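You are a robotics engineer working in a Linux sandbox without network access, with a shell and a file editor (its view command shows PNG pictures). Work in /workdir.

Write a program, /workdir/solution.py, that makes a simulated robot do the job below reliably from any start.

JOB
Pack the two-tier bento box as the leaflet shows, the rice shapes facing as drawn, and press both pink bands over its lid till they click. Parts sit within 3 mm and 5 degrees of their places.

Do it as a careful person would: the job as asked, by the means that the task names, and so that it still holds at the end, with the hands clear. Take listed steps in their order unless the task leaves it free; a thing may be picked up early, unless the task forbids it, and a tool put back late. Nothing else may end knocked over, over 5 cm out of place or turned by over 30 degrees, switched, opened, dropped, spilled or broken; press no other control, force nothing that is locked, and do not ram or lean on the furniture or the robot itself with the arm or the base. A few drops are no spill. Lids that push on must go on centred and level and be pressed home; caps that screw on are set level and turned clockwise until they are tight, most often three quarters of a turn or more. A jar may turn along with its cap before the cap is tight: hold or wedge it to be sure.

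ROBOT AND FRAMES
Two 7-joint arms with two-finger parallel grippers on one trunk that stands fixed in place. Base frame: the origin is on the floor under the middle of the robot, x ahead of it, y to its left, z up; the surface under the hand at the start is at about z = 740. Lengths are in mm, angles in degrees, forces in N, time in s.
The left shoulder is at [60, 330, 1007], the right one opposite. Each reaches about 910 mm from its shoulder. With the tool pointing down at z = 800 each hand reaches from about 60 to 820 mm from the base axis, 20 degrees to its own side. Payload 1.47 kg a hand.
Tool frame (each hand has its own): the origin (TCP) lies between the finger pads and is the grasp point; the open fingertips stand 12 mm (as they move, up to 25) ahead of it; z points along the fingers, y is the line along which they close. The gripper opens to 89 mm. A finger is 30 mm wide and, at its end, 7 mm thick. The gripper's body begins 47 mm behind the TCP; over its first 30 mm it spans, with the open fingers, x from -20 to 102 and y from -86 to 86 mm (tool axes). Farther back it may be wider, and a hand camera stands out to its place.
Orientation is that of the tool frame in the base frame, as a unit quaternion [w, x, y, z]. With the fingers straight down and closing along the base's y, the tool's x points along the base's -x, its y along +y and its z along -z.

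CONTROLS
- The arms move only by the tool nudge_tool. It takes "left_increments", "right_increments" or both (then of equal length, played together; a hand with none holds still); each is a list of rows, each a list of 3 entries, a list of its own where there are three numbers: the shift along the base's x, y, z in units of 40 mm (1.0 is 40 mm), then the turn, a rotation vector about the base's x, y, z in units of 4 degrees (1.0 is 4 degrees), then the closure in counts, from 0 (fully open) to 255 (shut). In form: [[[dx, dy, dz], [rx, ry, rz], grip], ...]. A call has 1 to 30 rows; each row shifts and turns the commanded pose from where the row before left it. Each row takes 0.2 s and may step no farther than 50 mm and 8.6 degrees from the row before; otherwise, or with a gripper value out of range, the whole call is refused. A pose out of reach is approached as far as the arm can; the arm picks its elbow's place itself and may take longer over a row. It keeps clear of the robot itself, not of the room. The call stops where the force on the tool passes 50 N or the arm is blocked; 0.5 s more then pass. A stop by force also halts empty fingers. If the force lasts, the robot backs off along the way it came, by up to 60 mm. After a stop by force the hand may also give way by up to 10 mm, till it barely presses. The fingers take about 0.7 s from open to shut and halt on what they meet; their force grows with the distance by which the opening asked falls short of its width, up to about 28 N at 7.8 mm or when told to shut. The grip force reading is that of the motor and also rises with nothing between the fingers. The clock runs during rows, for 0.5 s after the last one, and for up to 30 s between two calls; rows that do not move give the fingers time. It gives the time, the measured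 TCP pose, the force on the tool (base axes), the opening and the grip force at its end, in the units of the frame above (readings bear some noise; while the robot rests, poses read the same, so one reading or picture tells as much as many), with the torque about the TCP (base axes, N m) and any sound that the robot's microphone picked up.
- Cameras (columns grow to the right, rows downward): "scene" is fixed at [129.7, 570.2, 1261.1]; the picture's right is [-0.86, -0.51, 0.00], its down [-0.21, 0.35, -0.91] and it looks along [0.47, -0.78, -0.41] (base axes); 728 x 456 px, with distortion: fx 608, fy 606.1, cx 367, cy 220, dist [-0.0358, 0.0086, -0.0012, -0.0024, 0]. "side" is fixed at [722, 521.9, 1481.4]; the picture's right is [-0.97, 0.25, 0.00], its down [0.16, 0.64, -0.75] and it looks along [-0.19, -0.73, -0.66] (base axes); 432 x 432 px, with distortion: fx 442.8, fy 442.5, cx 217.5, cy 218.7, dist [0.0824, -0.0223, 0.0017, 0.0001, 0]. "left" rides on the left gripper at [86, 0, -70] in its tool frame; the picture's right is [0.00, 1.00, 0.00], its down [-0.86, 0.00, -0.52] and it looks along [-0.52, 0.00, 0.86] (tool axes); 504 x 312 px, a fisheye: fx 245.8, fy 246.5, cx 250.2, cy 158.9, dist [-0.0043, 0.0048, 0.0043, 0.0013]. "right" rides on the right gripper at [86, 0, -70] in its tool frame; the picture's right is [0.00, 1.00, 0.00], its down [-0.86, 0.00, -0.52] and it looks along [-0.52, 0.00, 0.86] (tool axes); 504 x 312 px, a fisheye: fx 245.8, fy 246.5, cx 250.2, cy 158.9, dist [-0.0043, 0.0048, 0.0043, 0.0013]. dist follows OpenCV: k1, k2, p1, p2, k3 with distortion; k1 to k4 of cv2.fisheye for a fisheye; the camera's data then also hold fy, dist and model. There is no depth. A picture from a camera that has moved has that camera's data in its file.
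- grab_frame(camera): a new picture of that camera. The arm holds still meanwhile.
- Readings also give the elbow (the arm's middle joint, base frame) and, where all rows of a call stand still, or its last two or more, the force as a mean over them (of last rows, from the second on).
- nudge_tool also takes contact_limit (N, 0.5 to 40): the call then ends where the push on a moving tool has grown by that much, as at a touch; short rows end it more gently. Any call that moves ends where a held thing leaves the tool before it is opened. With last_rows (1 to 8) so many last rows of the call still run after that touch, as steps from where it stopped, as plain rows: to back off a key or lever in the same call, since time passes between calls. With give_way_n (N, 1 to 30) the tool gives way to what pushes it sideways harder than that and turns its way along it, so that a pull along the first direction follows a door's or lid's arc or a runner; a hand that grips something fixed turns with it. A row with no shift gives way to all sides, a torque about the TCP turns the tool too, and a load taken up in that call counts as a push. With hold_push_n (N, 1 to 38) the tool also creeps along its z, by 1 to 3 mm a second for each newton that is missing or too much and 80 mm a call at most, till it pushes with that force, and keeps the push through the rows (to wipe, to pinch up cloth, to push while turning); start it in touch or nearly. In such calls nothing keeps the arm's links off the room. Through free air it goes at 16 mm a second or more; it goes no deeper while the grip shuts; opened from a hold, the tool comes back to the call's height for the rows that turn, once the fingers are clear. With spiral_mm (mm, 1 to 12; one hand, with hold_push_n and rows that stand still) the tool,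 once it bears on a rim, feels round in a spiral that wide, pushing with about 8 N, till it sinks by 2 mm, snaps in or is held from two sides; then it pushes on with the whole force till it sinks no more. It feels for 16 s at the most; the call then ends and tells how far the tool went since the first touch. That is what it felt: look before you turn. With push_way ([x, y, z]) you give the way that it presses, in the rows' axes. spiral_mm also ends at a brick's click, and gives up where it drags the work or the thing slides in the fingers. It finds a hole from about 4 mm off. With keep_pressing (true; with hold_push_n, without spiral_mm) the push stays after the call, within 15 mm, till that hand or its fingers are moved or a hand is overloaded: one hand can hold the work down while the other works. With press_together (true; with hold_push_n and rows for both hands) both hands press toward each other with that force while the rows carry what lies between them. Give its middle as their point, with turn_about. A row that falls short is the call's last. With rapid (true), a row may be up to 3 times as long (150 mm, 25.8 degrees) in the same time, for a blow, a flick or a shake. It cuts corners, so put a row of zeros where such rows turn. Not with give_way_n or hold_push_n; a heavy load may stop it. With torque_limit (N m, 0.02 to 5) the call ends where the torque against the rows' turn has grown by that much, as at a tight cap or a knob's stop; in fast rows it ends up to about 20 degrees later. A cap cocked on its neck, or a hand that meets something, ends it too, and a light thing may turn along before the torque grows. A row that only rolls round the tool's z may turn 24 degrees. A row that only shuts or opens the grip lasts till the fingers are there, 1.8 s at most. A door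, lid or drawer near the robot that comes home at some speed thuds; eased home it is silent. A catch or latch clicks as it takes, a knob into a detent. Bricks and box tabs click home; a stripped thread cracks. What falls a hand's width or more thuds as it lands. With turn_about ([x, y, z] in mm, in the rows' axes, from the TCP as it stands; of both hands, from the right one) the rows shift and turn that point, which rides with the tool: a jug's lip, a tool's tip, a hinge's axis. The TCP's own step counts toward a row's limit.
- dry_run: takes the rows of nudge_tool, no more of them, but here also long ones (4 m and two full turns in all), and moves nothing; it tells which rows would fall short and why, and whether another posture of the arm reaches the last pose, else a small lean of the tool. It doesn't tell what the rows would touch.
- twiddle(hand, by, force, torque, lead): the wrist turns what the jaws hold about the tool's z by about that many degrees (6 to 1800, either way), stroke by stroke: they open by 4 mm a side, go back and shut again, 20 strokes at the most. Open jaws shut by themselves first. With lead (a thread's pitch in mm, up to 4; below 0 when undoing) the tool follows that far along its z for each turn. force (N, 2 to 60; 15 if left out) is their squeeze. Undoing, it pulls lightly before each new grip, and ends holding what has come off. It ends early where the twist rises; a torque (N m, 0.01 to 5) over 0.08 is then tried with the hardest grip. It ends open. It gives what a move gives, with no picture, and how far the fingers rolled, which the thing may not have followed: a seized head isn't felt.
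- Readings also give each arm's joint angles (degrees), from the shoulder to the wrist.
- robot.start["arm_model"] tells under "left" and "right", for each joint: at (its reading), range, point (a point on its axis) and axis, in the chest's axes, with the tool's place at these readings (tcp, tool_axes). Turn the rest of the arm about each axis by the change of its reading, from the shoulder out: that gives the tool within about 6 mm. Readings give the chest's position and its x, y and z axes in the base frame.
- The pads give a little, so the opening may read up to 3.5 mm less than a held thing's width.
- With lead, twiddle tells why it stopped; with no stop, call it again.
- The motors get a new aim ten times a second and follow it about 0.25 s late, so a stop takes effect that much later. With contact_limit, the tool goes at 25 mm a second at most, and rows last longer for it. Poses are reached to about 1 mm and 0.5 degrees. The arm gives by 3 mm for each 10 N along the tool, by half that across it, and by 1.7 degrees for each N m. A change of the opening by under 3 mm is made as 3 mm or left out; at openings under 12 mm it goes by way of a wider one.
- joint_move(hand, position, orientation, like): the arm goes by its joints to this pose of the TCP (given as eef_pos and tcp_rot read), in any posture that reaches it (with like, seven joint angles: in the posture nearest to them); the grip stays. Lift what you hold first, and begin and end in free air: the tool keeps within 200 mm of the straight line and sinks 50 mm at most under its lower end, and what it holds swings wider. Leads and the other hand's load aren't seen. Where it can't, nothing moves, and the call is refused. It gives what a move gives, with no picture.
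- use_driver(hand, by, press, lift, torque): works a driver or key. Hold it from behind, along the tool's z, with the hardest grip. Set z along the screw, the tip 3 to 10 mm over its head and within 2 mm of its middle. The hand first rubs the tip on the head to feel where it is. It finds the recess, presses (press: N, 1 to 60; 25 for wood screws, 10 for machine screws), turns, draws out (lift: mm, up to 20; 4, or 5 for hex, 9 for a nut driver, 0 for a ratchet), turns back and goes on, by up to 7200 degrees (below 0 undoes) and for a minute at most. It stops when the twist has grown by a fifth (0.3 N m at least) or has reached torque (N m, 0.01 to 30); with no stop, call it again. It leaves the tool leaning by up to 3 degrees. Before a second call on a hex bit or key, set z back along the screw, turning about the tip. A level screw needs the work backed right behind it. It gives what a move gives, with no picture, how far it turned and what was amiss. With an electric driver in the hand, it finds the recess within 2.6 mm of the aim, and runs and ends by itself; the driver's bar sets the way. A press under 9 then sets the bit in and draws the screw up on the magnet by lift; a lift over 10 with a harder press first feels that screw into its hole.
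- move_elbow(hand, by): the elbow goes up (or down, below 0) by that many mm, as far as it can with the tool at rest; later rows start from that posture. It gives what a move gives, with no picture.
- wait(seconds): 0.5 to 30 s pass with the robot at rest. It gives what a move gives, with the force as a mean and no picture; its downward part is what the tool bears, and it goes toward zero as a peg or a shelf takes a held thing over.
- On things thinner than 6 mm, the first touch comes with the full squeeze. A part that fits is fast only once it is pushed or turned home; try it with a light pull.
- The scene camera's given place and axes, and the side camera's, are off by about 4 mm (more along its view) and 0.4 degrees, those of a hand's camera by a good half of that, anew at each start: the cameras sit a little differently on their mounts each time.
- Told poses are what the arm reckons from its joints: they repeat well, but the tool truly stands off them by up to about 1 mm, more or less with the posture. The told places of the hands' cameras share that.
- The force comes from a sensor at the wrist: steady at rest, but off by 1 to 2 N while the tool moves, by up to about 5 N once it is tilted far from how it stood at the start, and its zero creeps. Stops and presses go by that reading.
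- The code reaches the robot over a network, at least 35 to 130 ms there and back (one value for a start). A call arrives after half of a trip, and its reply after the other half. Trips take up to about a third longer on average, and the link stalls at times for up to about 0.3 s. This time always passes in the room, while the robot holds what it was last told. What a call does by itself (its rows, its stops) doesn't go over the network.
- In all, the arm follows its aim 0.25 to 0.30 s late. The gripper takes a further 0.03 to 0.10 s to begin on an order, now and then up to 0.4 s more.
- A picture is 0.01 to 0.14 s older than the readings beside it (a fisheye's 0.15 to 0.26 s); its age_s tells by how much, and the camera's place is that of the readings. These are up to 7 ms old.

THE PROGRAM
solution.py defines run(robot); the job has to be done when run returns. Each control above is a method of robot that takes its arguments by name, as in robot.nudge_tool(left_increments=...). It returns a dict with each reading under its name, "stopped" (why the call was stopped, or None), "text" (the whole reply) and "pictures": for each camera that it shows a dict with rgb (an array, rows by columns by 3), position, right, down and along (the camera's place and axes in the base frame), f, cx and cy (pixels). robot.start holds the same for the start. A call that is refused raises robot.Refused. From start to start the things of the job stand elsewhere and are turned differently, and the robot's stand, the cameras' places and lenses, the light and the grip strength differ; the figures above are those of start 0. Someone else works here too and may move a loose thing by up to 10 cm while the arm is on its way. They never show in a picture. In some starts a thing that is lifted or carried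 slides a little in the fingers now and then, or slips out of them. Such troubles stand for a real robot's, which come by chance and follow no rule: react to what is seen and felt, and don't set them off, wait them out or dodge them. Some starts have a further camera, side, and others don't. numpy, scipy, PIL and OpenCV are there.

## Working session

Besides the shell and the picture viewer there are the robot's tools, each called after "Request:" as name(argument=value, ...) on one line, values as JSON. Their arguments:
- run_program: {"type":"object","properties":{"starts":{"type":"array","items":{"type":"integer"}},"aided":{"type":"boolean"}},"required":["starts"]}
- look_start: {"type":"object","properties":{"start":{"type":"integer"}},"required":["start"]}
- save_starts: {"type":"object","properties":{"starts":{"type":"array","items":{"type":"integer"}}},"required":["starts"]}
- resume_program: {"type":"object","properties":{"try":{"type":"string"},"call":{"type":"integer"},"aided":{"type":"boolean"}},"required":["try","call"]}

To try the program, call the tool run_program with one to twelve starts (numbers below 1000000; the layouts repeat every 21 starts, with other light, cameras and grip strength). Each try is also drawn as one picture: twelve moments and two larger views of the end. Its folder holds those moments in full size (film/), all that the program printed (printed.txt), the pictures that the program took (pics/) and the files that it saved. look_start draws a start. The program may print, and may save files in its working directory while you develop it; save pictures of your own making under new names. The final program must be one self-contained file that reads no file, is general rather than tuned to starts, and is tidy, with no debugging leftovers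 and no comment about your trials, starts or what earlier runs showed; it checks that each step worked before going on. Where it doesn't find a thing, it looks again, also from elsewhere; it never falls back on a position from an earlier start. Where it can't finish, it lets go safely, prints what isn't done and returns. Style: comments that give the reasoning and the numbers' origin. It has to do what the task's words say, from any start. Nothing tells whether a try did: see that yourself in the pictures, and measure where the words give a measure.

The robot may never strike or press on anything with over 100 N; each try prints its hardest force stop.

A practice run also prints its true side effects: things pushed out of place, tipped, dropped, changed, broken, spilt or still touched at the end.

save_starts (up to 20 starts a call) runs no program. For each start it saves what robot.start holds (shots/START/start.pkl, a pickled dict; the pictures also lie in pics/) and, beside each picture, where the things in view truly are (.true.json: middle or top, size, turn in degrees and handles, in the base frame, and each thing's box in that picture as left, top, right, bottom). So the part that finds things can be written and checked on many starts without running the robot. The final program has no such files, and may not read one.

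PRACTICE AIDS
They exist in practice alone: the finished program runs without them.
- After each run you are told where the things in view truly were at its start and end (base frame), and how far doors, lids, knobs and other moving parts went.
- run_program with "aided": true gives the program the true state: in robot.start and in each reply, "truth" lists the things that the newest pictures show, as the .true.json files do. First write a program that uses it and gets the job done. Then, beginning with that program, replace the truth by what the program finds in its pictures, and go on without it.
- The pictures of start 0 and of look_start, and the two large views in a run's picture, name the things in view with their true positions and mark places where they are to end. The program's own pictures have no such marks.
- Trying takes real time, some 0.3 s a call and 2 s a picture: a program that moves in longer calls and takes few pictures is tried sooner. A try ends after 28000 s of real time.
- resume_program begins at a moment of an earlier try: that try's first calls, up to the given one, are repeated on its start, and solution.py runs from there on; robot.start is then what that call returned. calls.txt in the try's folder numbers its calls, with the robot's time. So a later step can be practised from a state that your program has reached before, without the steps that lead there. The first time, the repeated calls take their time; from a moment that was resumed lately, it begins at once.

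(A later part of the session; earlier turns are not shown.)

```bash
cd /workdir; cat src/g_job.py
```

```text
# -------------------------------------------------------------------------------------- the job

# Pictures are aimed 10 degrees above the optical axis, where the fingers hide nothing.
SIGHT = turn(y=-21)[:3, 2]
# Points all over the part of the table that the hands reach.
SURVEY = {'left': [(430, 40), (520, 170), (740, 120), (650, -20)],
          'right': [(400, -420), (400, -180), (500, -330), (620, -200), (820, -230), (720, -330), (830, -440),
                    (620, -440)]}
# Both arms reach here from all sides, and the kit stands farther out.
WORKPLACE = (350, -40)
# Food that has to be gripped anew is stood about this far from the box.
ASIDE = (60, -200)
# A fit with less merit than this is not believed.
SURE = .16
# Parts may be 3 mm and 5 degrees off; measuring them takes up to 1 mm and 1.3 degrees of that.
ALLOWED, WANTED = np.array([3, 5]), np.array([2, 3.7])
# Catches take up to about 35 N. Much the same push makes the jaws slide on a band, so less is tried first.
PUSHES = (31, 41)


def facing(pose):
    """The box's pose with that side as the leaflet's front which faces the robot. If the box
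    stands end on, to within 20 degrees, its left side is taken."""
    return pose if abs(wrap(yaw_of(pose) + 110)) < 90 else pose @ turn(z=180)


class Job:
    def __init__(self, robot):
        self.world = World()
        self.hands = [Hand(side, robot, self.world) for side in ('left', 'right')]
        self.hands[0].other, self.hands[1].other = self.hands[::-1]
        self.hand = self.hands[1]
        # The box and all that is in it or on it.
        self.stack = []
        # The part that each step has packed.
        self.done = {}
        self.errors = {}
        # The carry that was begun last.
        self.plan = Carry(self.hand, None, Jaws(OPEN, 0, 0, 0))

    # ------------------------------------------------------------------------------- looking

    def use(self, hand):
        """One hand works while the other rests."""
        hand.other.park()
        self.hand = hand

    def hand_costs(self):
        return [(hand, float(hand is not self.hand)) for hand in self.hands]

    def face(self, point, reach, slant=0, earlier=(), hands=None):
        """Brings a camera to see a point from some distance and slant, and from another side
        than the earlier pictures did; if from straight above, then turned another way."""
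        for reach in reach + np.array([0, 35, 80, 150]):
            options, found = [], []
            for (hand, cost), yaw, lean in itertools.product(hands or self.hand_costs(), range(0, 360, 30),
                                                             (-30, -10, 5, 21, 50)):
                tool = turn(z=yaw) @ turn(y=lean) @ DOWN
                sight = tool[:3, :3] @ SIGHT
                cost += abs(angle_between(sight, -UP) - slant) / 12 + 4 * hidden(
                    point[None], point - reach * sight, self.world.between(point))[0]
                for picture in earlier:
                    apart = (sight, point - picture.eye) if slant else (tool[:3, 1], picture.tool[:3, 1])
                    cost += max((50 if slant else 90) - angle_between(*apart), 0) / 8
                options.append((cost, hand, shift(*point - reach * sight) @ tool @ shift(*-MOUNT[:3, 3])))
            for cost, hand, tool in sorted(options, key=lambda option: option[0]):
                if found and cost > min(option[0] for option in found):
                    break
                posture = hand.gap(tool) >= MARGIN and hand.posture(tool)
                if posture:
                    found.append((cost + posture[1], hand, tool))
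            for _, hand, tool in sorted(found, key=lambda option: option[0])[:3]:
                self.use(hand)
                if hand.route(tool):
                    return hand.travel(tool)
        raise Setback('no camera gets there')

    def picture_of(self, *view):
        self.face(*view)
        return self.hand.look()

    def pictures_of(self, count, point, reach, slant=0, earlier=(), hands=None):
        """The earlier pictures and so many new ones."""
        pictures = list(earlier)
        for _ in range(count):
            pictures.append(self.picture_of(point, reach, slant, pictures, hands))
        return pictures

    def survey(self):
        """Finds the room's bounds and every part of the kit."""
        world, right, pictures = self.world, self.hands[1], []
        world.reset()
        # The right hand may start close to the wall, and its elbow low over the trunk.
        right.go(shift(y=max(-300 - right.tool[1, 3], 0)) @ right.aim)
        if (elbow := forward('right', right.joints)[1][0, 0, 2]) < 1200:
            right.call('move_elbow', hand='right', by=1230 - elbow)
        right.settle()
        for hand in self.hands:
            frames = []
            for x, y in SURVEY[hand.side]:
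                self.face(np.array([x, y, TABLE]), 300, 15, hands=[(hand, 0)])
                frames.append(hand.frame())
            hand.mount, hand.white = find_mount(frames), find_white(frames)
            pictures += [Picture(frame, hand.mount, hand.white) for frame in frames]
        world.find_wall(pictures)
        world.find_leaflets(pictures)
        for kinds in KIT:
            found = world.search(kinds, pictures)
            if len(found) < len(kinds):
                pictures += self.sweep()
                found = world.search(kinds, pictures)
            if len(found) < len(kinds) and kinds != ['tray']:
                raise Setback(f'a part is missing ({" or ".join(set(kinds))})')
            world.things += found
            world.mark_left()
        world.add_rack(pictures)
        world.find_left(pictures)
        world.floor = TABLE

    def sweep(self):
        """New pictures of the whole table, from elsewhere."""
        return [self.picture_of(np.array([x + 30, y, TABLE]), 270, 30) for aims in SURVEY.values() for x, y in aims]

    def leads(self, thing):
        """Lists of poses at which a thing may be: round each place where it may have left the
        hand or been moved from, and at last anywhere on the table."""
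        for x, y in [pose[:2, 3] for pose in thing.traces[:2] + [thing.pose]]:
            pictures = self.pictures_of(3, np.array([x, y, TABLE]), 300, 15)
            yield self.world.search_again(thing, pictures, (x, y), 150)
        yield self.world.search_again(thing, self.sweep(), thing.pose[:2, 3], 1000)

    def examine(self, thing, pose):
        """The best fit for a thing about a pose, and the close pictures that it was made from."""
        was, thing.pose, near = thing.pose, pose, []
        try:
            # What does not plainly stand is also looked at from lower down.
            for slant in (25, 42):
                near = self.pictures_of(2, thing.middle, 150 + thing.shape.radius, slant, near)
                result = max(self.world.explain(thing, near, *thing.middle[:2], yaw_of(pose)),
                             self.world.refine(thing, pose, near), key=credit)
                if result.merit < .5 * SURE or result.merit > 1.5 * SURE and tilt_of(result.pose) < 50:
                    break
        finally:
            thing.pose = was
        return result, near

    def locate(self, thing):
        """Measures a loose thing from near by. A long part that was moved lengthwise still fits
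        about half as well as at the survey, so then the surroundings are searched for a better
        fit, as they are after a grasp has failed. A band or a divider may have been knocked over."""
        was, missing, fallen = thing.pose, thing.missing, thing.fallen
        leads, good = self.leads(thing), max(.6 * thing.score, .8 * SURE)
        result, near = (Fit(None), []) if missing else self.examine(thing, was)
        doubt = bool(thing.tried) or result.merit < good and thing.kind not in FOOD
        if result.merit < good and thing.kind in ('band', 'divider'):
            thing.fallen = True
        while doubt or result.merit < .8 * SURE:
            poses, doubt = next(leads, None), False
            if poses is None:
                raise Setback(f'the {thing.kind} is not to be seen')
            for pose in poses:
                result, near = max((result, near), self.examine(thing, pose), key=lambda found: found[0].merit)
                if result.merit > good:
                    break
        thing.steady = bool(thing.pictures) and distance(was, result.pose) < 3
        thing.pose, thing.pictures, thing.missing, thing.traces = result.pose, near, False, []
        thing.fallen = fallen or bool(tilt_of(thing.pose) > 50)
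        if thing.fallen and thing.kind in SLICES and self.is_reversed(thing, was):
            thing.pose = thing.pose @ thing.shape.upside_down
        self.world.mark_left()
        # The bands topple easily when something falls near to them.
        for other in self.loose():
            if missing and other is not thing and other.kind == 'band' and distance(other.pose, was) < 150:
                self.locate(other)

    def is_reversed(self, thing, was):
        """Whether what was fitted as a slice's top is its foot. One that lies is taken to point as
        it was laid. A top has a dot or a spiral, which gives rings of over 2, while a plain foot
        gives about 1. A heart's foot only shows two thirds of the top's roughness, so it is compared
        with the other heart, through the same camera."""
        if tilt_of(thing.pose) > 50:
            return thing.pose[:3, 2] @ was[:3, 2] < 0

        def rate(measure, which, count):
            top, hands = which.pose @ shift(z=which.shape.height), list(zip(self.hands, (20, 0)))
            return np.mean([measure(picture, top) for picture in self.pictures_of(count, top[:3, 3], 115, hands=hands)])

        if thing.kind != 'heart':
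            return rate(rings, thing, 1) < 1.5
        twin, = (other for other in self.world.of('heart') if other is not thing)
        return rate(roughness, thing, 3) < .8 * rate(roughness, twin, 3)

    def measure_stack(self, holder, picture):
        """Fits the holder in a picture, and all that is packed goes with it. Returns whether it
        was where it had been. Moved lengthwise it would still fit in part, most of all if by just
        one compartment. Where its ends hardly show, it has to fit twice as well as that."""
        result, *rivals = (fit(holder, holder.pose @ shift(x), [picture], self.world.things, STANDING, WIDE, picture)
                           for x in (0, -56.6, 56.6))
        needed = max(rival.support for rival in rivals) * (1 if result.all_round else 2)
        found = result.merit > .7 * SURE and result.support > needed
        motion = (result.pose if found else self.find_stack(holder)) @ inverse(holder.pose)
        for thing in self.stack:
            thing.pose = motion @ thing.pose
        holder.unseated |= not found
        return found

    def find_stack(self, holder):
        """Looks down from higher up and from three sides, keeping whatever the hand holds as it
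        hangs. A load may hide all but the top of the picture, so that is aimed at the box."""
        hand, pictures = self.hand, []
        x, y = holder.pose[:2, 3]
        in_view = MOUNT[:3, 3] + 270 * turn(y=-10)[:3, 2]
        upright = turn(*rotation_between(np.eye(4), hand.tool)) @ shift(*-in_view)
        for yaw in (0, 90, -90, 180, 45, -45, 135, -135):
            tool = shift(x, y, holder.skin[2][2]) @ turn(z=yaw) @ upright
            if len(pictures) < 3 and tool[0, 3] > x - 60 and hand.route(tool):
                hand.travel(tool)
                pictures.append(hand.look())
        loose = [thing for thing in self.world.things if thing not in self.stack and thing is not hand.load]
        grid = cells((x - 210, x + 210), (y - 210, y + 210))
        red = section(grid, holder.pose[2, 3] + holder.shape.section, pictures, lambda p: p.share('red'), loose)
        # Whoever moved the box is taken not to have turned it round.
        starts = [shift(x, y, holder.pose[2, 3]) @ turn(z=wrap(yaw - yaw_of(holder.pose), 180) + yaw_of(holder.pose))
                  for _, x, y, yaw in spots(holder.shape, grid, *red, 3)]
        best = max((fit(holder, start, pictures, loose, STANDING, (12, 9, 6, 4, 2, 2)) for start in starts),
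                   key=lambda result: result.merit, default=Fit(None))
        if best.merit < .5 * SURE:
            raise Setback('the box is not to be seen')
        return best.pose

    # ------------------------------------------------------------------------------ carrying

    def loose(self):
        return [thing for thing in self.world.of(*GRASPS) if thing not in self.stack]

    def take(self, plan):
        hand, thing, jaws, world = plan.hand, plan.thing, plan.jaws, self.world
        thing.tried.append(plan)
        self.use(hand)
        hand.set_jaws(jaws.wide)
        tool = thing.pose @ inverse(plan.held)
        hand.travel(backed_off(tool, HOVER), then=tool)
        picture = hand.look()
        freedom = FREE if 5 < tilt_of(thing.pose) < 50 else NEARLY_STANDING
        result = fit(thing, thing.pose, thing.pictures + [picture], world.things, freedom, anchor=picture)
        here = fit(thing, result.pose, [picture], world.things, STANDING, (3, 2), picture)
        seen = max(here.edges, here.merit) > .14 and (here.all_round or thing.kind not in ('box', 'tier', 'lid'))
        if not (seen and distance(here.pose, thing.pose) < 9 or thing.steady):
            raise Setback(f'the {thing.kind} has moved')
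        thing.pose, thing.pictures, self.plan, plan.origin = result.pose, [], plan, result.pose
        tool = thing.pose @ inverse(plan.held)
        hand.go(backed_off(tool, 25))
        if 0 < jaws.wide - jaws.width < 3:
            # With so little to spare, one finger comes down first, 3 mm outside, and pushes the
            # thing on by 2 mm. All the play is then left for the other finger.
            first_tip, pushed = carry(tool, np.array([0, jaws.wide / 2, 12])), shift(*-3 * tool[:2, 1])
            rocked = shift(z=.5) @ about(first_tip, turn(*5 * np.cross(UP, tool[:3, 1]))) @ tool
            hand.go(inverse(pushed) @ shift(z=10) @ rocked)
            hand.move(inverse(pushed) @ rocked, 3, contact_limit=4)
            hand.move(pushed @ rocked, 2, contact_limit=6)
            thing.pose, tool = pushed @ thing.pose, pushed @ tool
        # In a tight place the fingers may brush something on the last millimetres.
        hand.move(tool, 5, contact_limit=5)
        if distance(hand.tool, tool) > 2.5:
            raise Setback(f'something is in the way at the {thing.kind}')
        hand.grasp(thing, jaws, plan.held)
        hand.go(shift(z=10) @ hand.aim, 5)
        hand.go(shift(z=HOVER - 10) @ hand.aim)
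        if hand.gap(hand.tool) < 3:
            self.recover()
        self.check_load()
        thing.tried = []

    def check_load(self):
        """A part that slips out over its place is taken to have fallen into it, until it is inspected.
< truncated lines 278-457 >
...thing.kind not in FOOD and self.make_room(thing, goals, True):
                continue
            stands = self.stands(thing, aside)
            if not (self.set_aside(thing, stands, goals) or self.make_room(thing, stands, False)):
                # Food that fell against a wall of the holder is slid to where the fingers fit.
                x, y, _ = carry(inverse(holder.pose), thing.middle)
                if thing.kind not in FOOD or abs(x) > 83 or abs(y) > 44:
                    break
                own = abs(x - step.place[0]) < 28
                self.drag(thing, holder.pose @ shift(57 * round(x / 57), .5 * own * step.place[1]))
        thing.passed_over += 1
        raise Setback(f'no hand can take the {step.kind}')

    def vantage(self, holder, over):
        """The pose near to one over the holder from which the holder is measured best."""
        hand, best = self.hand, (np.inf, over)
        load = Thing(hand.load.kind, hand.load.pose)
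        for x, y, z in itertools.product((0, -35, -70, 35), (0, -50, 50), (0, 30)):
            tool = shift(*(turn(z=yaw_of(over @ DOWN)) @ DOWN)[:3, :3] @ (x, y, -z)) @ over
            load.pose = tool @ hand.held
            view = View(hand.lens, tool, hand.opening, hand.mount)
            cost = uncertainty(holder, view, self.stack + [load]) + max(FRONT - load.middle[0], 0) / 100
            # A ball is best held over its own cup.
            cost += np.linalg.norm((x, y, z)) / (80 if load.kind in BALLS else 250)
            if cost < best[0] and hand.gap(tool) >= MARGIN and hand.posture(tool):
                best = cost, tool
        return best[1]

    def insert(self, step, holder):
        hand, thing, release, food = self.hand, self.hand.load, self.plan.release, step.kind in FOOD
        rise = max(part.skin[2][2] for part in self.stack) + 18 - (holder.pose @ release)[2, 3]
        for _ in range(3):
            hand.travel(self.vantage(holder, shift(z=rise) @ holder.pose @ release @ inverse(hand.held)))
            if self.measure_stack(holder, hand.look()):
                break
        self.check_load()
        tool = holder.pose @ release @ inverse(hand.held)
        self.plan.offers += 1
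        # With a ball the fingers fill the compartment. They pass the rim 8 mm before the divider's
        # top, so coming in at a slant gives them more room at both.
        aside = holder.pose[:2, 0] * 4 * (step.kind in BALLS)
        hand.go(shift(*aside, rise) @ tool)
        hand.go(shift(*aside, rise - 12) @ tool, 6)
        # Hard parts are pressed lightly onto their seats. Food may touch down a little early.
        stopped = hand.move(shift(z=-3 * (not food)) @ tool, 4, contact_limit=4 if food else 5)
        self.check_load()
        # A part may have slid down by some 6 mm in the jaws, and the tier and the lid stand as much
        # too high if they miss their seat. Which it was is felt later.
        high = hand.tool[2, 3] - tool[2, 3]
        if 'left the tool' in (stopped or '') or high > (9 if food else 14):
            raise Setback(f'the {step.kind} does not go in')
        thing.unseated |= not self.latch(holder) if step.kind == 'band' else high > 2.5 and not food
        self.note_packed(step, thing)
        self.let_go()

    def latch(self, lid):
        """Presses the band in the jaws till it clicks, and returns whether it did. It misses its catches
        from 2 mm aside, so it is also tried to either side. The arm's sag takes its feet about 1 mm
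        away from the shoulder."""
        hand, start, along = self.hand, self.hand.aim, lid.pose[:2, 0]
        along = along * np.sign(along @ (SHOULDER[hand.side] - lid.middle)[:2])
        for force, by in itertools.product(PUSHES, (.8, 3, -1.5)):
            if hand.clicked:
                break
            hand.move(shift(z=4) @ hand.aim, 2)
            hand.move(shift(*by * along, 4) @ start, 1)
            hand.move(shift(*by * along, -4) @ start, 4, contact_limit=5)
            if not hand.clicked:
                hand.press(force)
        return hand.clicked

    def place_of(self, step):
        return self.world.of(step.holder)[0].pose @ shift(*step.place)

    def note_packed(self, step, thing):
        thing.pose, self.done[step] = self.place_of(step), thing
        self.stack.append(thing)
        self.world.of(step.holder)[0].contents[step] = thing
        if step.kind == 'cup':
            thing.shape = PACKED_CUP

    def unpack(self, step, holder):
        thing = self.done.pop(step)
        self.stack.remove(thing)
        thing.shape = SHAPES[thing.kind]
        del holder.contents[step]

    def point_at(self, thing, spot, touches=TOUCHES):
        """Brings the fingertips of a hand over a spot on a thing. Returns the hand and its pose on it."""
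        def cost(option):
            (hand, more), touch = option
            return more + touch.cost + difficulty(hand, spot @ touch.pose, *touch.jaws[:2], thing, 1)

        best = (hand, _), touch = min(itertools.product(self.hand_costs(), touches), key=cost)
        if cost(best) == np.inf:
            raise Setback(f'the fingertips have no room on the {thing.kind}')
        tool = spot @ touch.pose
        self.use(hand)
        hand.set_jaws(touch.jaws.width)
        hand.travel(shift(z=HOVER) @ tool, then=tool)
        return hand, tool

    def press_home(self, thing):
        """Feels whether a part is down on its seat. A band is pressed on till it clicks."""
        for point in FEEL[thing.kind]:
            hand, tool = self.point_at(thing, thing.pose @ shift(*point))
            hand.move(shift(z=-3) @ tool, 4, contact_limit=4)
            thing.unseated = hand.tool[2, 3] - tool[2, 3] > 3 or thing.kind == 'band' and not hand.press(PUSHES[-1])
            hand.go(shift(z=HOVER) @ tool)
            if thing.unseated:
                break
        return not thing.unseated

    def inspect(self, step, holder, pictures=()):
        """Measures a packed part and its holder in the same picture, so that the arm's error drops
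        out. Returns how far it is from its place in mm and degrees, or None if it is not there.
        Glare may mislead, so a part counts as misplaced only on the median of three pictures."""
        thing, pictures, offs = self.done[step], list(pictures), []
        # The tier and the lid hide what they stand on, and cannot sit aside on it.
        covers = step.kind in ('tier', 'lid')
        for i in range(3):
            if i == len(pictures):
                top = carry(thing.pose, thing.shape.height * UP)
                pictures.append(self.picture_of(top, 125 + thing.shape.radius, 0, pictures))
            picture = pictures[i]
            if self.measure_stack(thing if covers else holder, picture) and covers:
                return np.zeros(2)
            if step.kind in BALLS:
                pose = self.find_ball(thing, picture)
            else:
                result = fit(thing, thing.pose, [picture], self.stack, STANDING, WIDE, picture)
                pose = result.pose if result.merit > (1.2 if thing.fallen else .6) * SURE else None
            if pose is not None:
                off = inverse(self.place_of(step)) @ pose
                # A band's legs leave it no play across the box.
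                offs.append((*off[:2, 3] * (1, step.kind != 'band'), wrap(yaw_of(off), thing.shape.repeat or 1e-6)))
                x, y, yaw = np.median(offs, 0)
                error = np.array([np.hypot(x, y), abs(yaw)])
                thing.pose, thing.pictures = self.place_of(step) @ shift(x, y) @ turn(z=yaw), pictures
                if (error < WANTED * (1 if len(offs) > 1 else .7)).all():
                    break
        return error if offs else None

    def find_ball(self, thing, picture):
        """The pose of a ball in whichever cup it lies, or None. In falling it may have pushed that."""
        cups = [self.done[cup] for step, cup in CUP_OF.items() if self.done.get(step, thing) is thing]
        for cup in sorted(cups, key=lambda cup: distance(cup.pose, thing.pose)):
            there = fit(cup, cup.pose, [picture], self.stack, STANDING, (13, *WIDE), picture).pose
            if (pose := ball_in_cup(thing, there, picture)) is not None:
                cup.pose = there
                return pose
        return None

    def drag(self, thing, goal):
        """Slides food with the fingertips on its top. Food and arm give by 0.8 mm a newton
        together, so 2.5 mm deep is a push of 3 N. Into a cup the fingertips fit with 1.5 mm of play."""
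        way = (carry(goal, thing.shape.middle) - thing.middle) * (1, 1, 0)
        depth, play = (4.5, 1.5) if thing.kind == 'cup' and tilt_of(thing.pose) < 50 else (2.5, 0)
        hand, tool = self.point_at(thing, shift(*thing.middle[:2], thing.skin[2][2] - depth) @ turn(z=yaw_of(goal)))
        hand.go(shift(z=8) @ tool)
        # After a stop the hand gives way till it barely presses.
        if hand.move(tool, 2, contact_limit=4):
            hand.move(shift(z=-1) @ hand.aim, 1)
        hand.move(shift(*way + play * unit(way)) @ hand.aim, 1, contact_limit=5)
        hand.go(shift(z=10) @ hand.aim, 3)
        hand.go(shift(z=HOVER) @ hand.aim)
        hand.set_jaws(OPEN)
        thing.pose, thing.pictures = shift(*way[:2]) @ thing.pose, []

    def lift_ball(self, step, holder, again):
        """Takes a ball out of a cup, to pack it again or else to set it aside. The fingers fill the
        compartment from side to side, so they only open to 25 mm once their bosses are past the
        divider's top, and they bring the ball to the middle as they shut."""
        thing = self.done[step]
        middle = shift(step.place[0], (inverse(holder.pose) @ thing.pose)[1, 3], step.place[2])
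        hand, tool = self.point_at(thing, holder.pose @ middle, DIPS)
        held, jaws = inverse(tool) @ holder.pose @ middle, GRASPS[step.kind][0].jaws._replace(wide=25)
        if not self.measure_stack(holder, hand.look()):
            raise Setback('the box has moved')
        tool = holder.pose @ middle @ inverse(held)
        hand.go(shift(*holder.pose[:2, 0] * 4, 42) @ tool)
        hand.move(shift(z=3.3) @ tool, 4, contact_limit=4)
        hand.shut(jaws.wide)
        hand.move(tool, 2, contact_limit=4)
        if hand.tool[2, 3] - tool[2, 3] > 2.2:
            hand.go(shift(z=HOVER) @ tool, 10)
            self.drag(thing, holder.pose @ middle)
            raise Setback(f'the {step.kind} was under a finger')
        hand.grasp(thing, jaws, held)
        self.unpack(step, holder)
        plan = self.plan = Carry(hand, thing, jaws, held)
        plan.origin = plan.goal = self.stand_for_load(holder.middle[:2] + ASIDE, thing.pose)
        if again:
            plan.step, plan.release = step, releases(step)[0]
        hand.go(shift(z=HOVER) @ hand.aim, 5)

    def prepare(self, step, holder):
        """Sees to what a step's part goes into. A cup can only be set right while it is empty."""
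        self.resume_carry()
        if self.hand.load and self.plan.step != step:
            self.pack(self.plan.step)
        if not self.hand.load:
            if step.holder == 'tier' and step.kind != 'lid' and (holder.unseated or TIER not in self.done):
                self.pack(TIER)
            if step in CUP_OF and step not in self.done:
                self.pack(CUP_OF[step])

    def pack(self, step):
        """Sees to it that a step's part is in its place."""
        (holder,), cup = self.world.of(step.holder), CUP_OF.get(step)
        for _ in range(5):
            self.prepare(step, holder)
            if step not in self.done and not self.hand.load:
                self.fetch(step, holder)
            if step not in self.done:
                self.insert(step, holder)
            thing, error = self.done[step], self.inspect(step, holder)
            errors = {step: error}
            if cup and error is not None and (cup_error := self.inspect(cup, holder, thing.pictures)) is not None:
                errors[cup] = cup_error
            # Less is asked of a ball, which may end up farther off for being lifted out, and
            # of a part that has often been corrected in vain.
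            wanted = WANTED * ((1.2 if cup else 1) + (thing.corrected / 10) ** 2)
            near = error is not None and (list(errors.values()) < wanted).all()
            clicked = step.kind == 'band' and self.plan.hand.clicked
            if clicked or near and (not thing.unseated or self.press_home(thing)):
                self.errors.update(errors)
                return
            if error is None:
                self.unpack(step, holder)
                thing.missing = thing.fallen = True
                break
            thing.corrected += 1
            if cup:
                self.lift_ball(step, holder, (errors.get(cup, 0) < WANTED).all())
            elif step.kind in FOOD and error[1] < WANTED[1]:
                self.drag(thing, self.place_of(step))
            else:
                self.unpack(step, holder)
                self.fetch(step, holder)
        raise Setback(f'the {step.kind} is not in its place')

    def pack_all(self):
        for i, step in enumerate(STEPS):
            # The fingers may have pushed earlier parts or lifted the tier, so all are seen to before
            # they are covered.
            if step.kind == 'lid':
                self.done[TIER].unseated = True
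            if step.kind in ('tier', 'lid'):
                for earlier in STEPS[:i - 1]:
                    if earlier.holder == step.holder and earlier.kind in FOOD and earlier not in CUP_OF.values():
                        self.persist(self.pack, earlier)
            self.persist(self.pack, step)

    def finish(self):
        """Stands back whatever is still held and takes both hands away."""
        if self.hand.load:
            self.put_down(self.plan.origin)
        for hand in self.hand, self.hand.other:
            hand.park()

    def report(self):
        missing = [step.kind for step in STEPS if step not in self.done]
        doubtful = [step.kind for step in self.done
                    if self.errors.get(step) is None or (self.errors[step] > ALLOWED).any()]
        if missing:
            print(f'Not packed: {", ".join(missing)}.')
        if doubtful:
            print(f'Packed, but perhaps not within 3 mm and 5 degrees: {", ".join(doubtful)}.')
        if not missing and not doubtful:
            off, turned = np.max(list(self.errors.values()), 0)
            print(f'Packed, and both bands clicked. No part measures over {off:.1f} mm or {turned:.1f} degrees off.')


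def run(robot):
    job = Job(robot)
    try:
        job.persist(job.survey)
        job.persist(job.bring_box)
        job.pack_all()
    except Setback as setback:
        print(f'Giving up: {setback}.')
    finally:
        try:
            job.persist(job.finish)
        except Setback as setback:
            print(f'The hands are not clear: {setback}.')
        job.report()
```

```bash
cd /workdir; sed -n 276,460p src/g_job.py
```

```text
    def check_load(self):
        """A part that slips out over its place is taken to have fallen into it, until it is inspected.
        A ball may roll into a cup from farther off. A slice is always searched for, since it may have
        turned over."""
        thing = self.hand.load
        if thing and self.hand.lost_load():
            step = next((step for step, cup in CUP_OF.items() if step.kind == thing.kind and cup in self.done),
                        self.plan.step)
            self.hand.load, thing.fallen, thing.unseated = None, True, thing.kind in FEEL
            thing.traces = [thing.traces[0] if len(thing.traces) > 1 else thing.pose, thing.traces[-1]]
            within = 120 if thing.kind in BALLS else 0 if thing.kind in SLICES else 15
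            if step and np.linalg.norm((thing.traces[0] - self.place_of(step))[:2, 3]) < within:
                self.note_packed(step, thing)
            else:
                thing.pose, thing.missing = self.world.set_down(thing, thing.traces[0])[-1], True
            self.hand.open(self.plan.jaws.loose)
            raise Setback(f'the {thing.kind} has slipped out')

    def let_go(self):
        hand = self.hand
        hand.release(self.plan.jaws.loose)
        # A finger that held a band by a leg has the bar over it.
        if self.plan.thing.kind == 'band' and tilt_of(hand.aim @ DOWN) > 30:
            hand.go(hand.aim @ shift(z=-30), 5)
        hand.go(backed_off(hand.aim, 15), 5)
        hand.go(backed_off(hand.aim, HOVER - 15))

    def stands(self, thing, near, yaws=range(0, 360, 45)):
        """Poses for letting a thing go on clear parts of the table, with their costs. Food rights
        itself from a tilt of 15 degrees, which spares the hand that much of a steep lean. One grasp
        turns a thing by a quarter at most, and by less in a tight or far place, so it may have to be
        laid down on the way, at a cost of 100 for each quarter turn that is left."""
        tilts = [(np.eye(4), 0)]
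        if tilt_of(thing.pose) > 50:
            tilts += [(side, 100) for side in thing.shape.sides]
        if thing.kind in FOOD:
            tilts += [(turn(x=15) @ tilt, cost + 2 + cost / 50) for tilt, cost in tilts]
            tilts += [(turn(*lean), 2) for lean in ((0, 15), (0, -15), (-15, 0))]
        if tilt_of(thing.pose) > 130:
            tilts.append((OVER, 200))
        places = self.world.clear_places(thing, near, turn(z=yaws[0]))
        level = TABLE + (1 if thing.kind in FOOD else -.5)
        return [(shift(x, y, level - carry(tilt, thing.shape.corners)[:, 2].min()) @ turn(z=yaw) @ tilt, cost + more)
                for tilt, more in tilts for x, y, cost in places for yaw in yaws]

    def stand_for_load(self, near, otherwise):
        """One of the stands that the hand reaches with its load as it holds it."""
        hand = self.hand
        stands = self.stands(hand.load, near, [yaw_of(hand.tool @ hand.held)])
        return next((goal for goal, _ in stands if hand.posture(goal @ inverse(hand.held))), otherwise)

    def put_down(self, goal):
        hand, thing = self.hand, self.hand.load
        self.plan.offers += 1
        hand.travel(shift(z=30) @ goal @ inverse(hand.held), then=goal @ inverse(hand.held))
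        self.check_load()
        hand.move(goal @ inverse(hand.held), 4, contact_limit=4)
        self.let_go()
        thing.pose = self.world.at_rest(thing, thing.pose)

    def resume_carry(self):
        """After a setback, what was being set aside goes on to its place. What has twice failed to
        get anywhere may have shifted in the jaws, so it is put back and taken otherwise. A divider
        would then miss the rack too, and goes onto the open table."""
        hand, plan = self.hand, self.plan
        if hand.load and plan.offers >= 2:
            plan.thing.tried = [plan]
            divider = hand.load.kind == 'divider'
            self.put_down(self.stand_for_load(plan.origin[:2, 3], plan.origin) if divider else plan.origin)
        elif hand.load and plan.step is None:
            self.put_down(plan.goal)

    def set_aside(self, thing, goals, packed=()):
        """Carries a thing to one of its stands, if possible to one from which the next grasp gets it
        on: nearer to upright, or to one of the packed poses. Returns whether there was a way."""
        plans = []
        while goals and len(plans) < 6 and (plan := plan_carry(self.hand_costs(), thing, goals, False)):
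            goal, cost = goals[plan.choice]
            there, lies = Thing(thing.kind, self.world.at_rest(thing, goal)), tilt_of(goal) > 50
            onward = [other for other in goals if other[1] < cost - 50] if lies else packed
            with self.world.without([thing]):
                if not onward or plan_carry(self.hand_costs(), there, onward, not lies):
                    plans.insert(0, plan)
                    break
            # What lies has to point another way; what stands needs another place.
            plans.append(plan)
            goals = [other for other in goals
                     if (angle_between(other[0][:3, 2], goal[:3, 2]) if lies else distance(other[0], goal)) > 30]
        if plans:
            self.take(plans[0])
            self.put_down(plans[0].goal)
        return bool(plans)

    def make_room(self, thing, goals, packing):
        """Sets aside the neighbour that is most in the way of taking a thing."""
        near = [other for other in self.loose() if other is not thing and other.kind != 'divider'
                and distance(other.pose, thing.pose) < other.shape.radius + 150]
        with self.world.without(near):
            plan = near and plan_carry(self.hand_costs(), thing, goals, packing)
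        if not plan:
            return False
        tool = thing.pose @ inverse(plan.held)
        fixed = [other for other in self.world.things if other not in near]

        def gap(other):
            with self.world.without(fixed + [third for third in near if third is not other]):
                return min(plan.hand.gap(backed_off(tool, by), plan.jaws.wide) for by in (0, 30))

        other = min(near, key=gap)
        self.locate(other)
        return self.set_aside(other, self.stands(other, (other.middle + 120 * unit(other.middle - thing.middle))[:2]))

    def recover(self):
        """Brings the hand back into free air after a setback, with its load if it still has it."""
        hand = self.hand
        hand.call('wait', seconds=.5)
        hand.aim = hand.tool
        ways_out = itertools.takewhile(hand.is_near, [backed_off(hand.tool, by) for by in range(20, 121, 20)])
        hand.move(max([hand.tool, *ways_out], key=hand.gap), 7)
        self.check_load()

    def persist(self, action, *arguments):
        """Has several goes at something."""
        for attempt in range(14):
            try:
                if attempt:
                    self.recover()
                return action(*arguments)
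            except Setback as setback:
                reason = setback
        raise reason

    # ------------------------------------------------------------------------------- packing

    def suits(self, pose):
        """Whether each part could be put into the box at a pose, with the bands still standing by."""
        holders = {'box': pose}
        with self.world.without([thing for thing in self.loose() if thing.kind != 'band']):
            for step in STEPS:
                holders[step.kind] = holders[step.holder] @ shift(*step.place)
                ways = itertools.product(self.hands, releases(step), GRASPS[step.kind])
                if not any(difficulty(hand, holders[step.holder] @ release @ grasp.pose, *grasp.jaws[2:], None, 0) < 12
                           for hand, release, grasp in ways if grasp.packs):
                    return False
        return True

    def bring_box(self):
        """Where the box stands at first, only one arm may reach it, and tall parts are near."""
        box, = self.world.of('box')
        self.resume_carry()
        while distance(box.pose, shift(*WORKPLACE, TABLE)) > 30:
            self.locate(box)
            box.pose = facing(box.pose)
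            stands = [(pose, cost if self.suits(pose) else cost + 30)
                      for pose, cost in self.stands(box, WORKPLACE, [-90])]
            if self.set_aside(box, stands):
                break
            if not self.make_room(box, stands, False):
                raise Setback('no hand can take the box')
        box.pose, self.stack = facing(box.pose), [box]
        self.measure_stack(box, self.picture_of(box.middle, 220))

    def fetch(self, step, holder):
        """Gets a part into a hand in such a way that it can be packed. Where its place allows no
        such grip, food is first stood elsewhere; for other parts room is made."""
        thing = min((thing for thing in self.loose() if thing.kind == step.kind),
                    key=lambda thing: (thing.passed_over, not thing.fallen, distance(thing.pose, holder.pose)))
        goals, aside = [(holder.pose @ pose, 0) for pose in releases(step)], holder.middle[:2] + ASIDE
        for _ in range(5):
            self.locate(thing)
            upright, off = tilt_of(thing.pose) < 5, inverse(self.place_of(step)) @ thing.pose
            # What has fallen near to its place only has to be slid there.
            if (upright and thing.kind in FOOD and (np.abs(off[:3, 3]) < (15, 20, 3)).all()
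                    and abs(wrap(yaw_of(off), thing.shape.repeat or 1)) < WANTED[1] - 1):
                self.note_packed(step, thing)
                thing.pose = thing.pose @ off
                return None
            direct = thing.kind not in FOOD or (upright and len(thing.tried) < 2)
            if direct and (plan := plan_carry(self.hand_costs(), thing, goals, True)):
                plan.step, plan.release = step, inverse(holder.pose) @ plan.goal
                return self.take(plan)
            if upright and thing.kind not in FOOD and self.make_room(thing, goals, True):
                continue
            stands = self.stands(thing, aside)
            if not (self.set_aside(thing, stands, goals) or self.make_room(thing, stands, False)):
```

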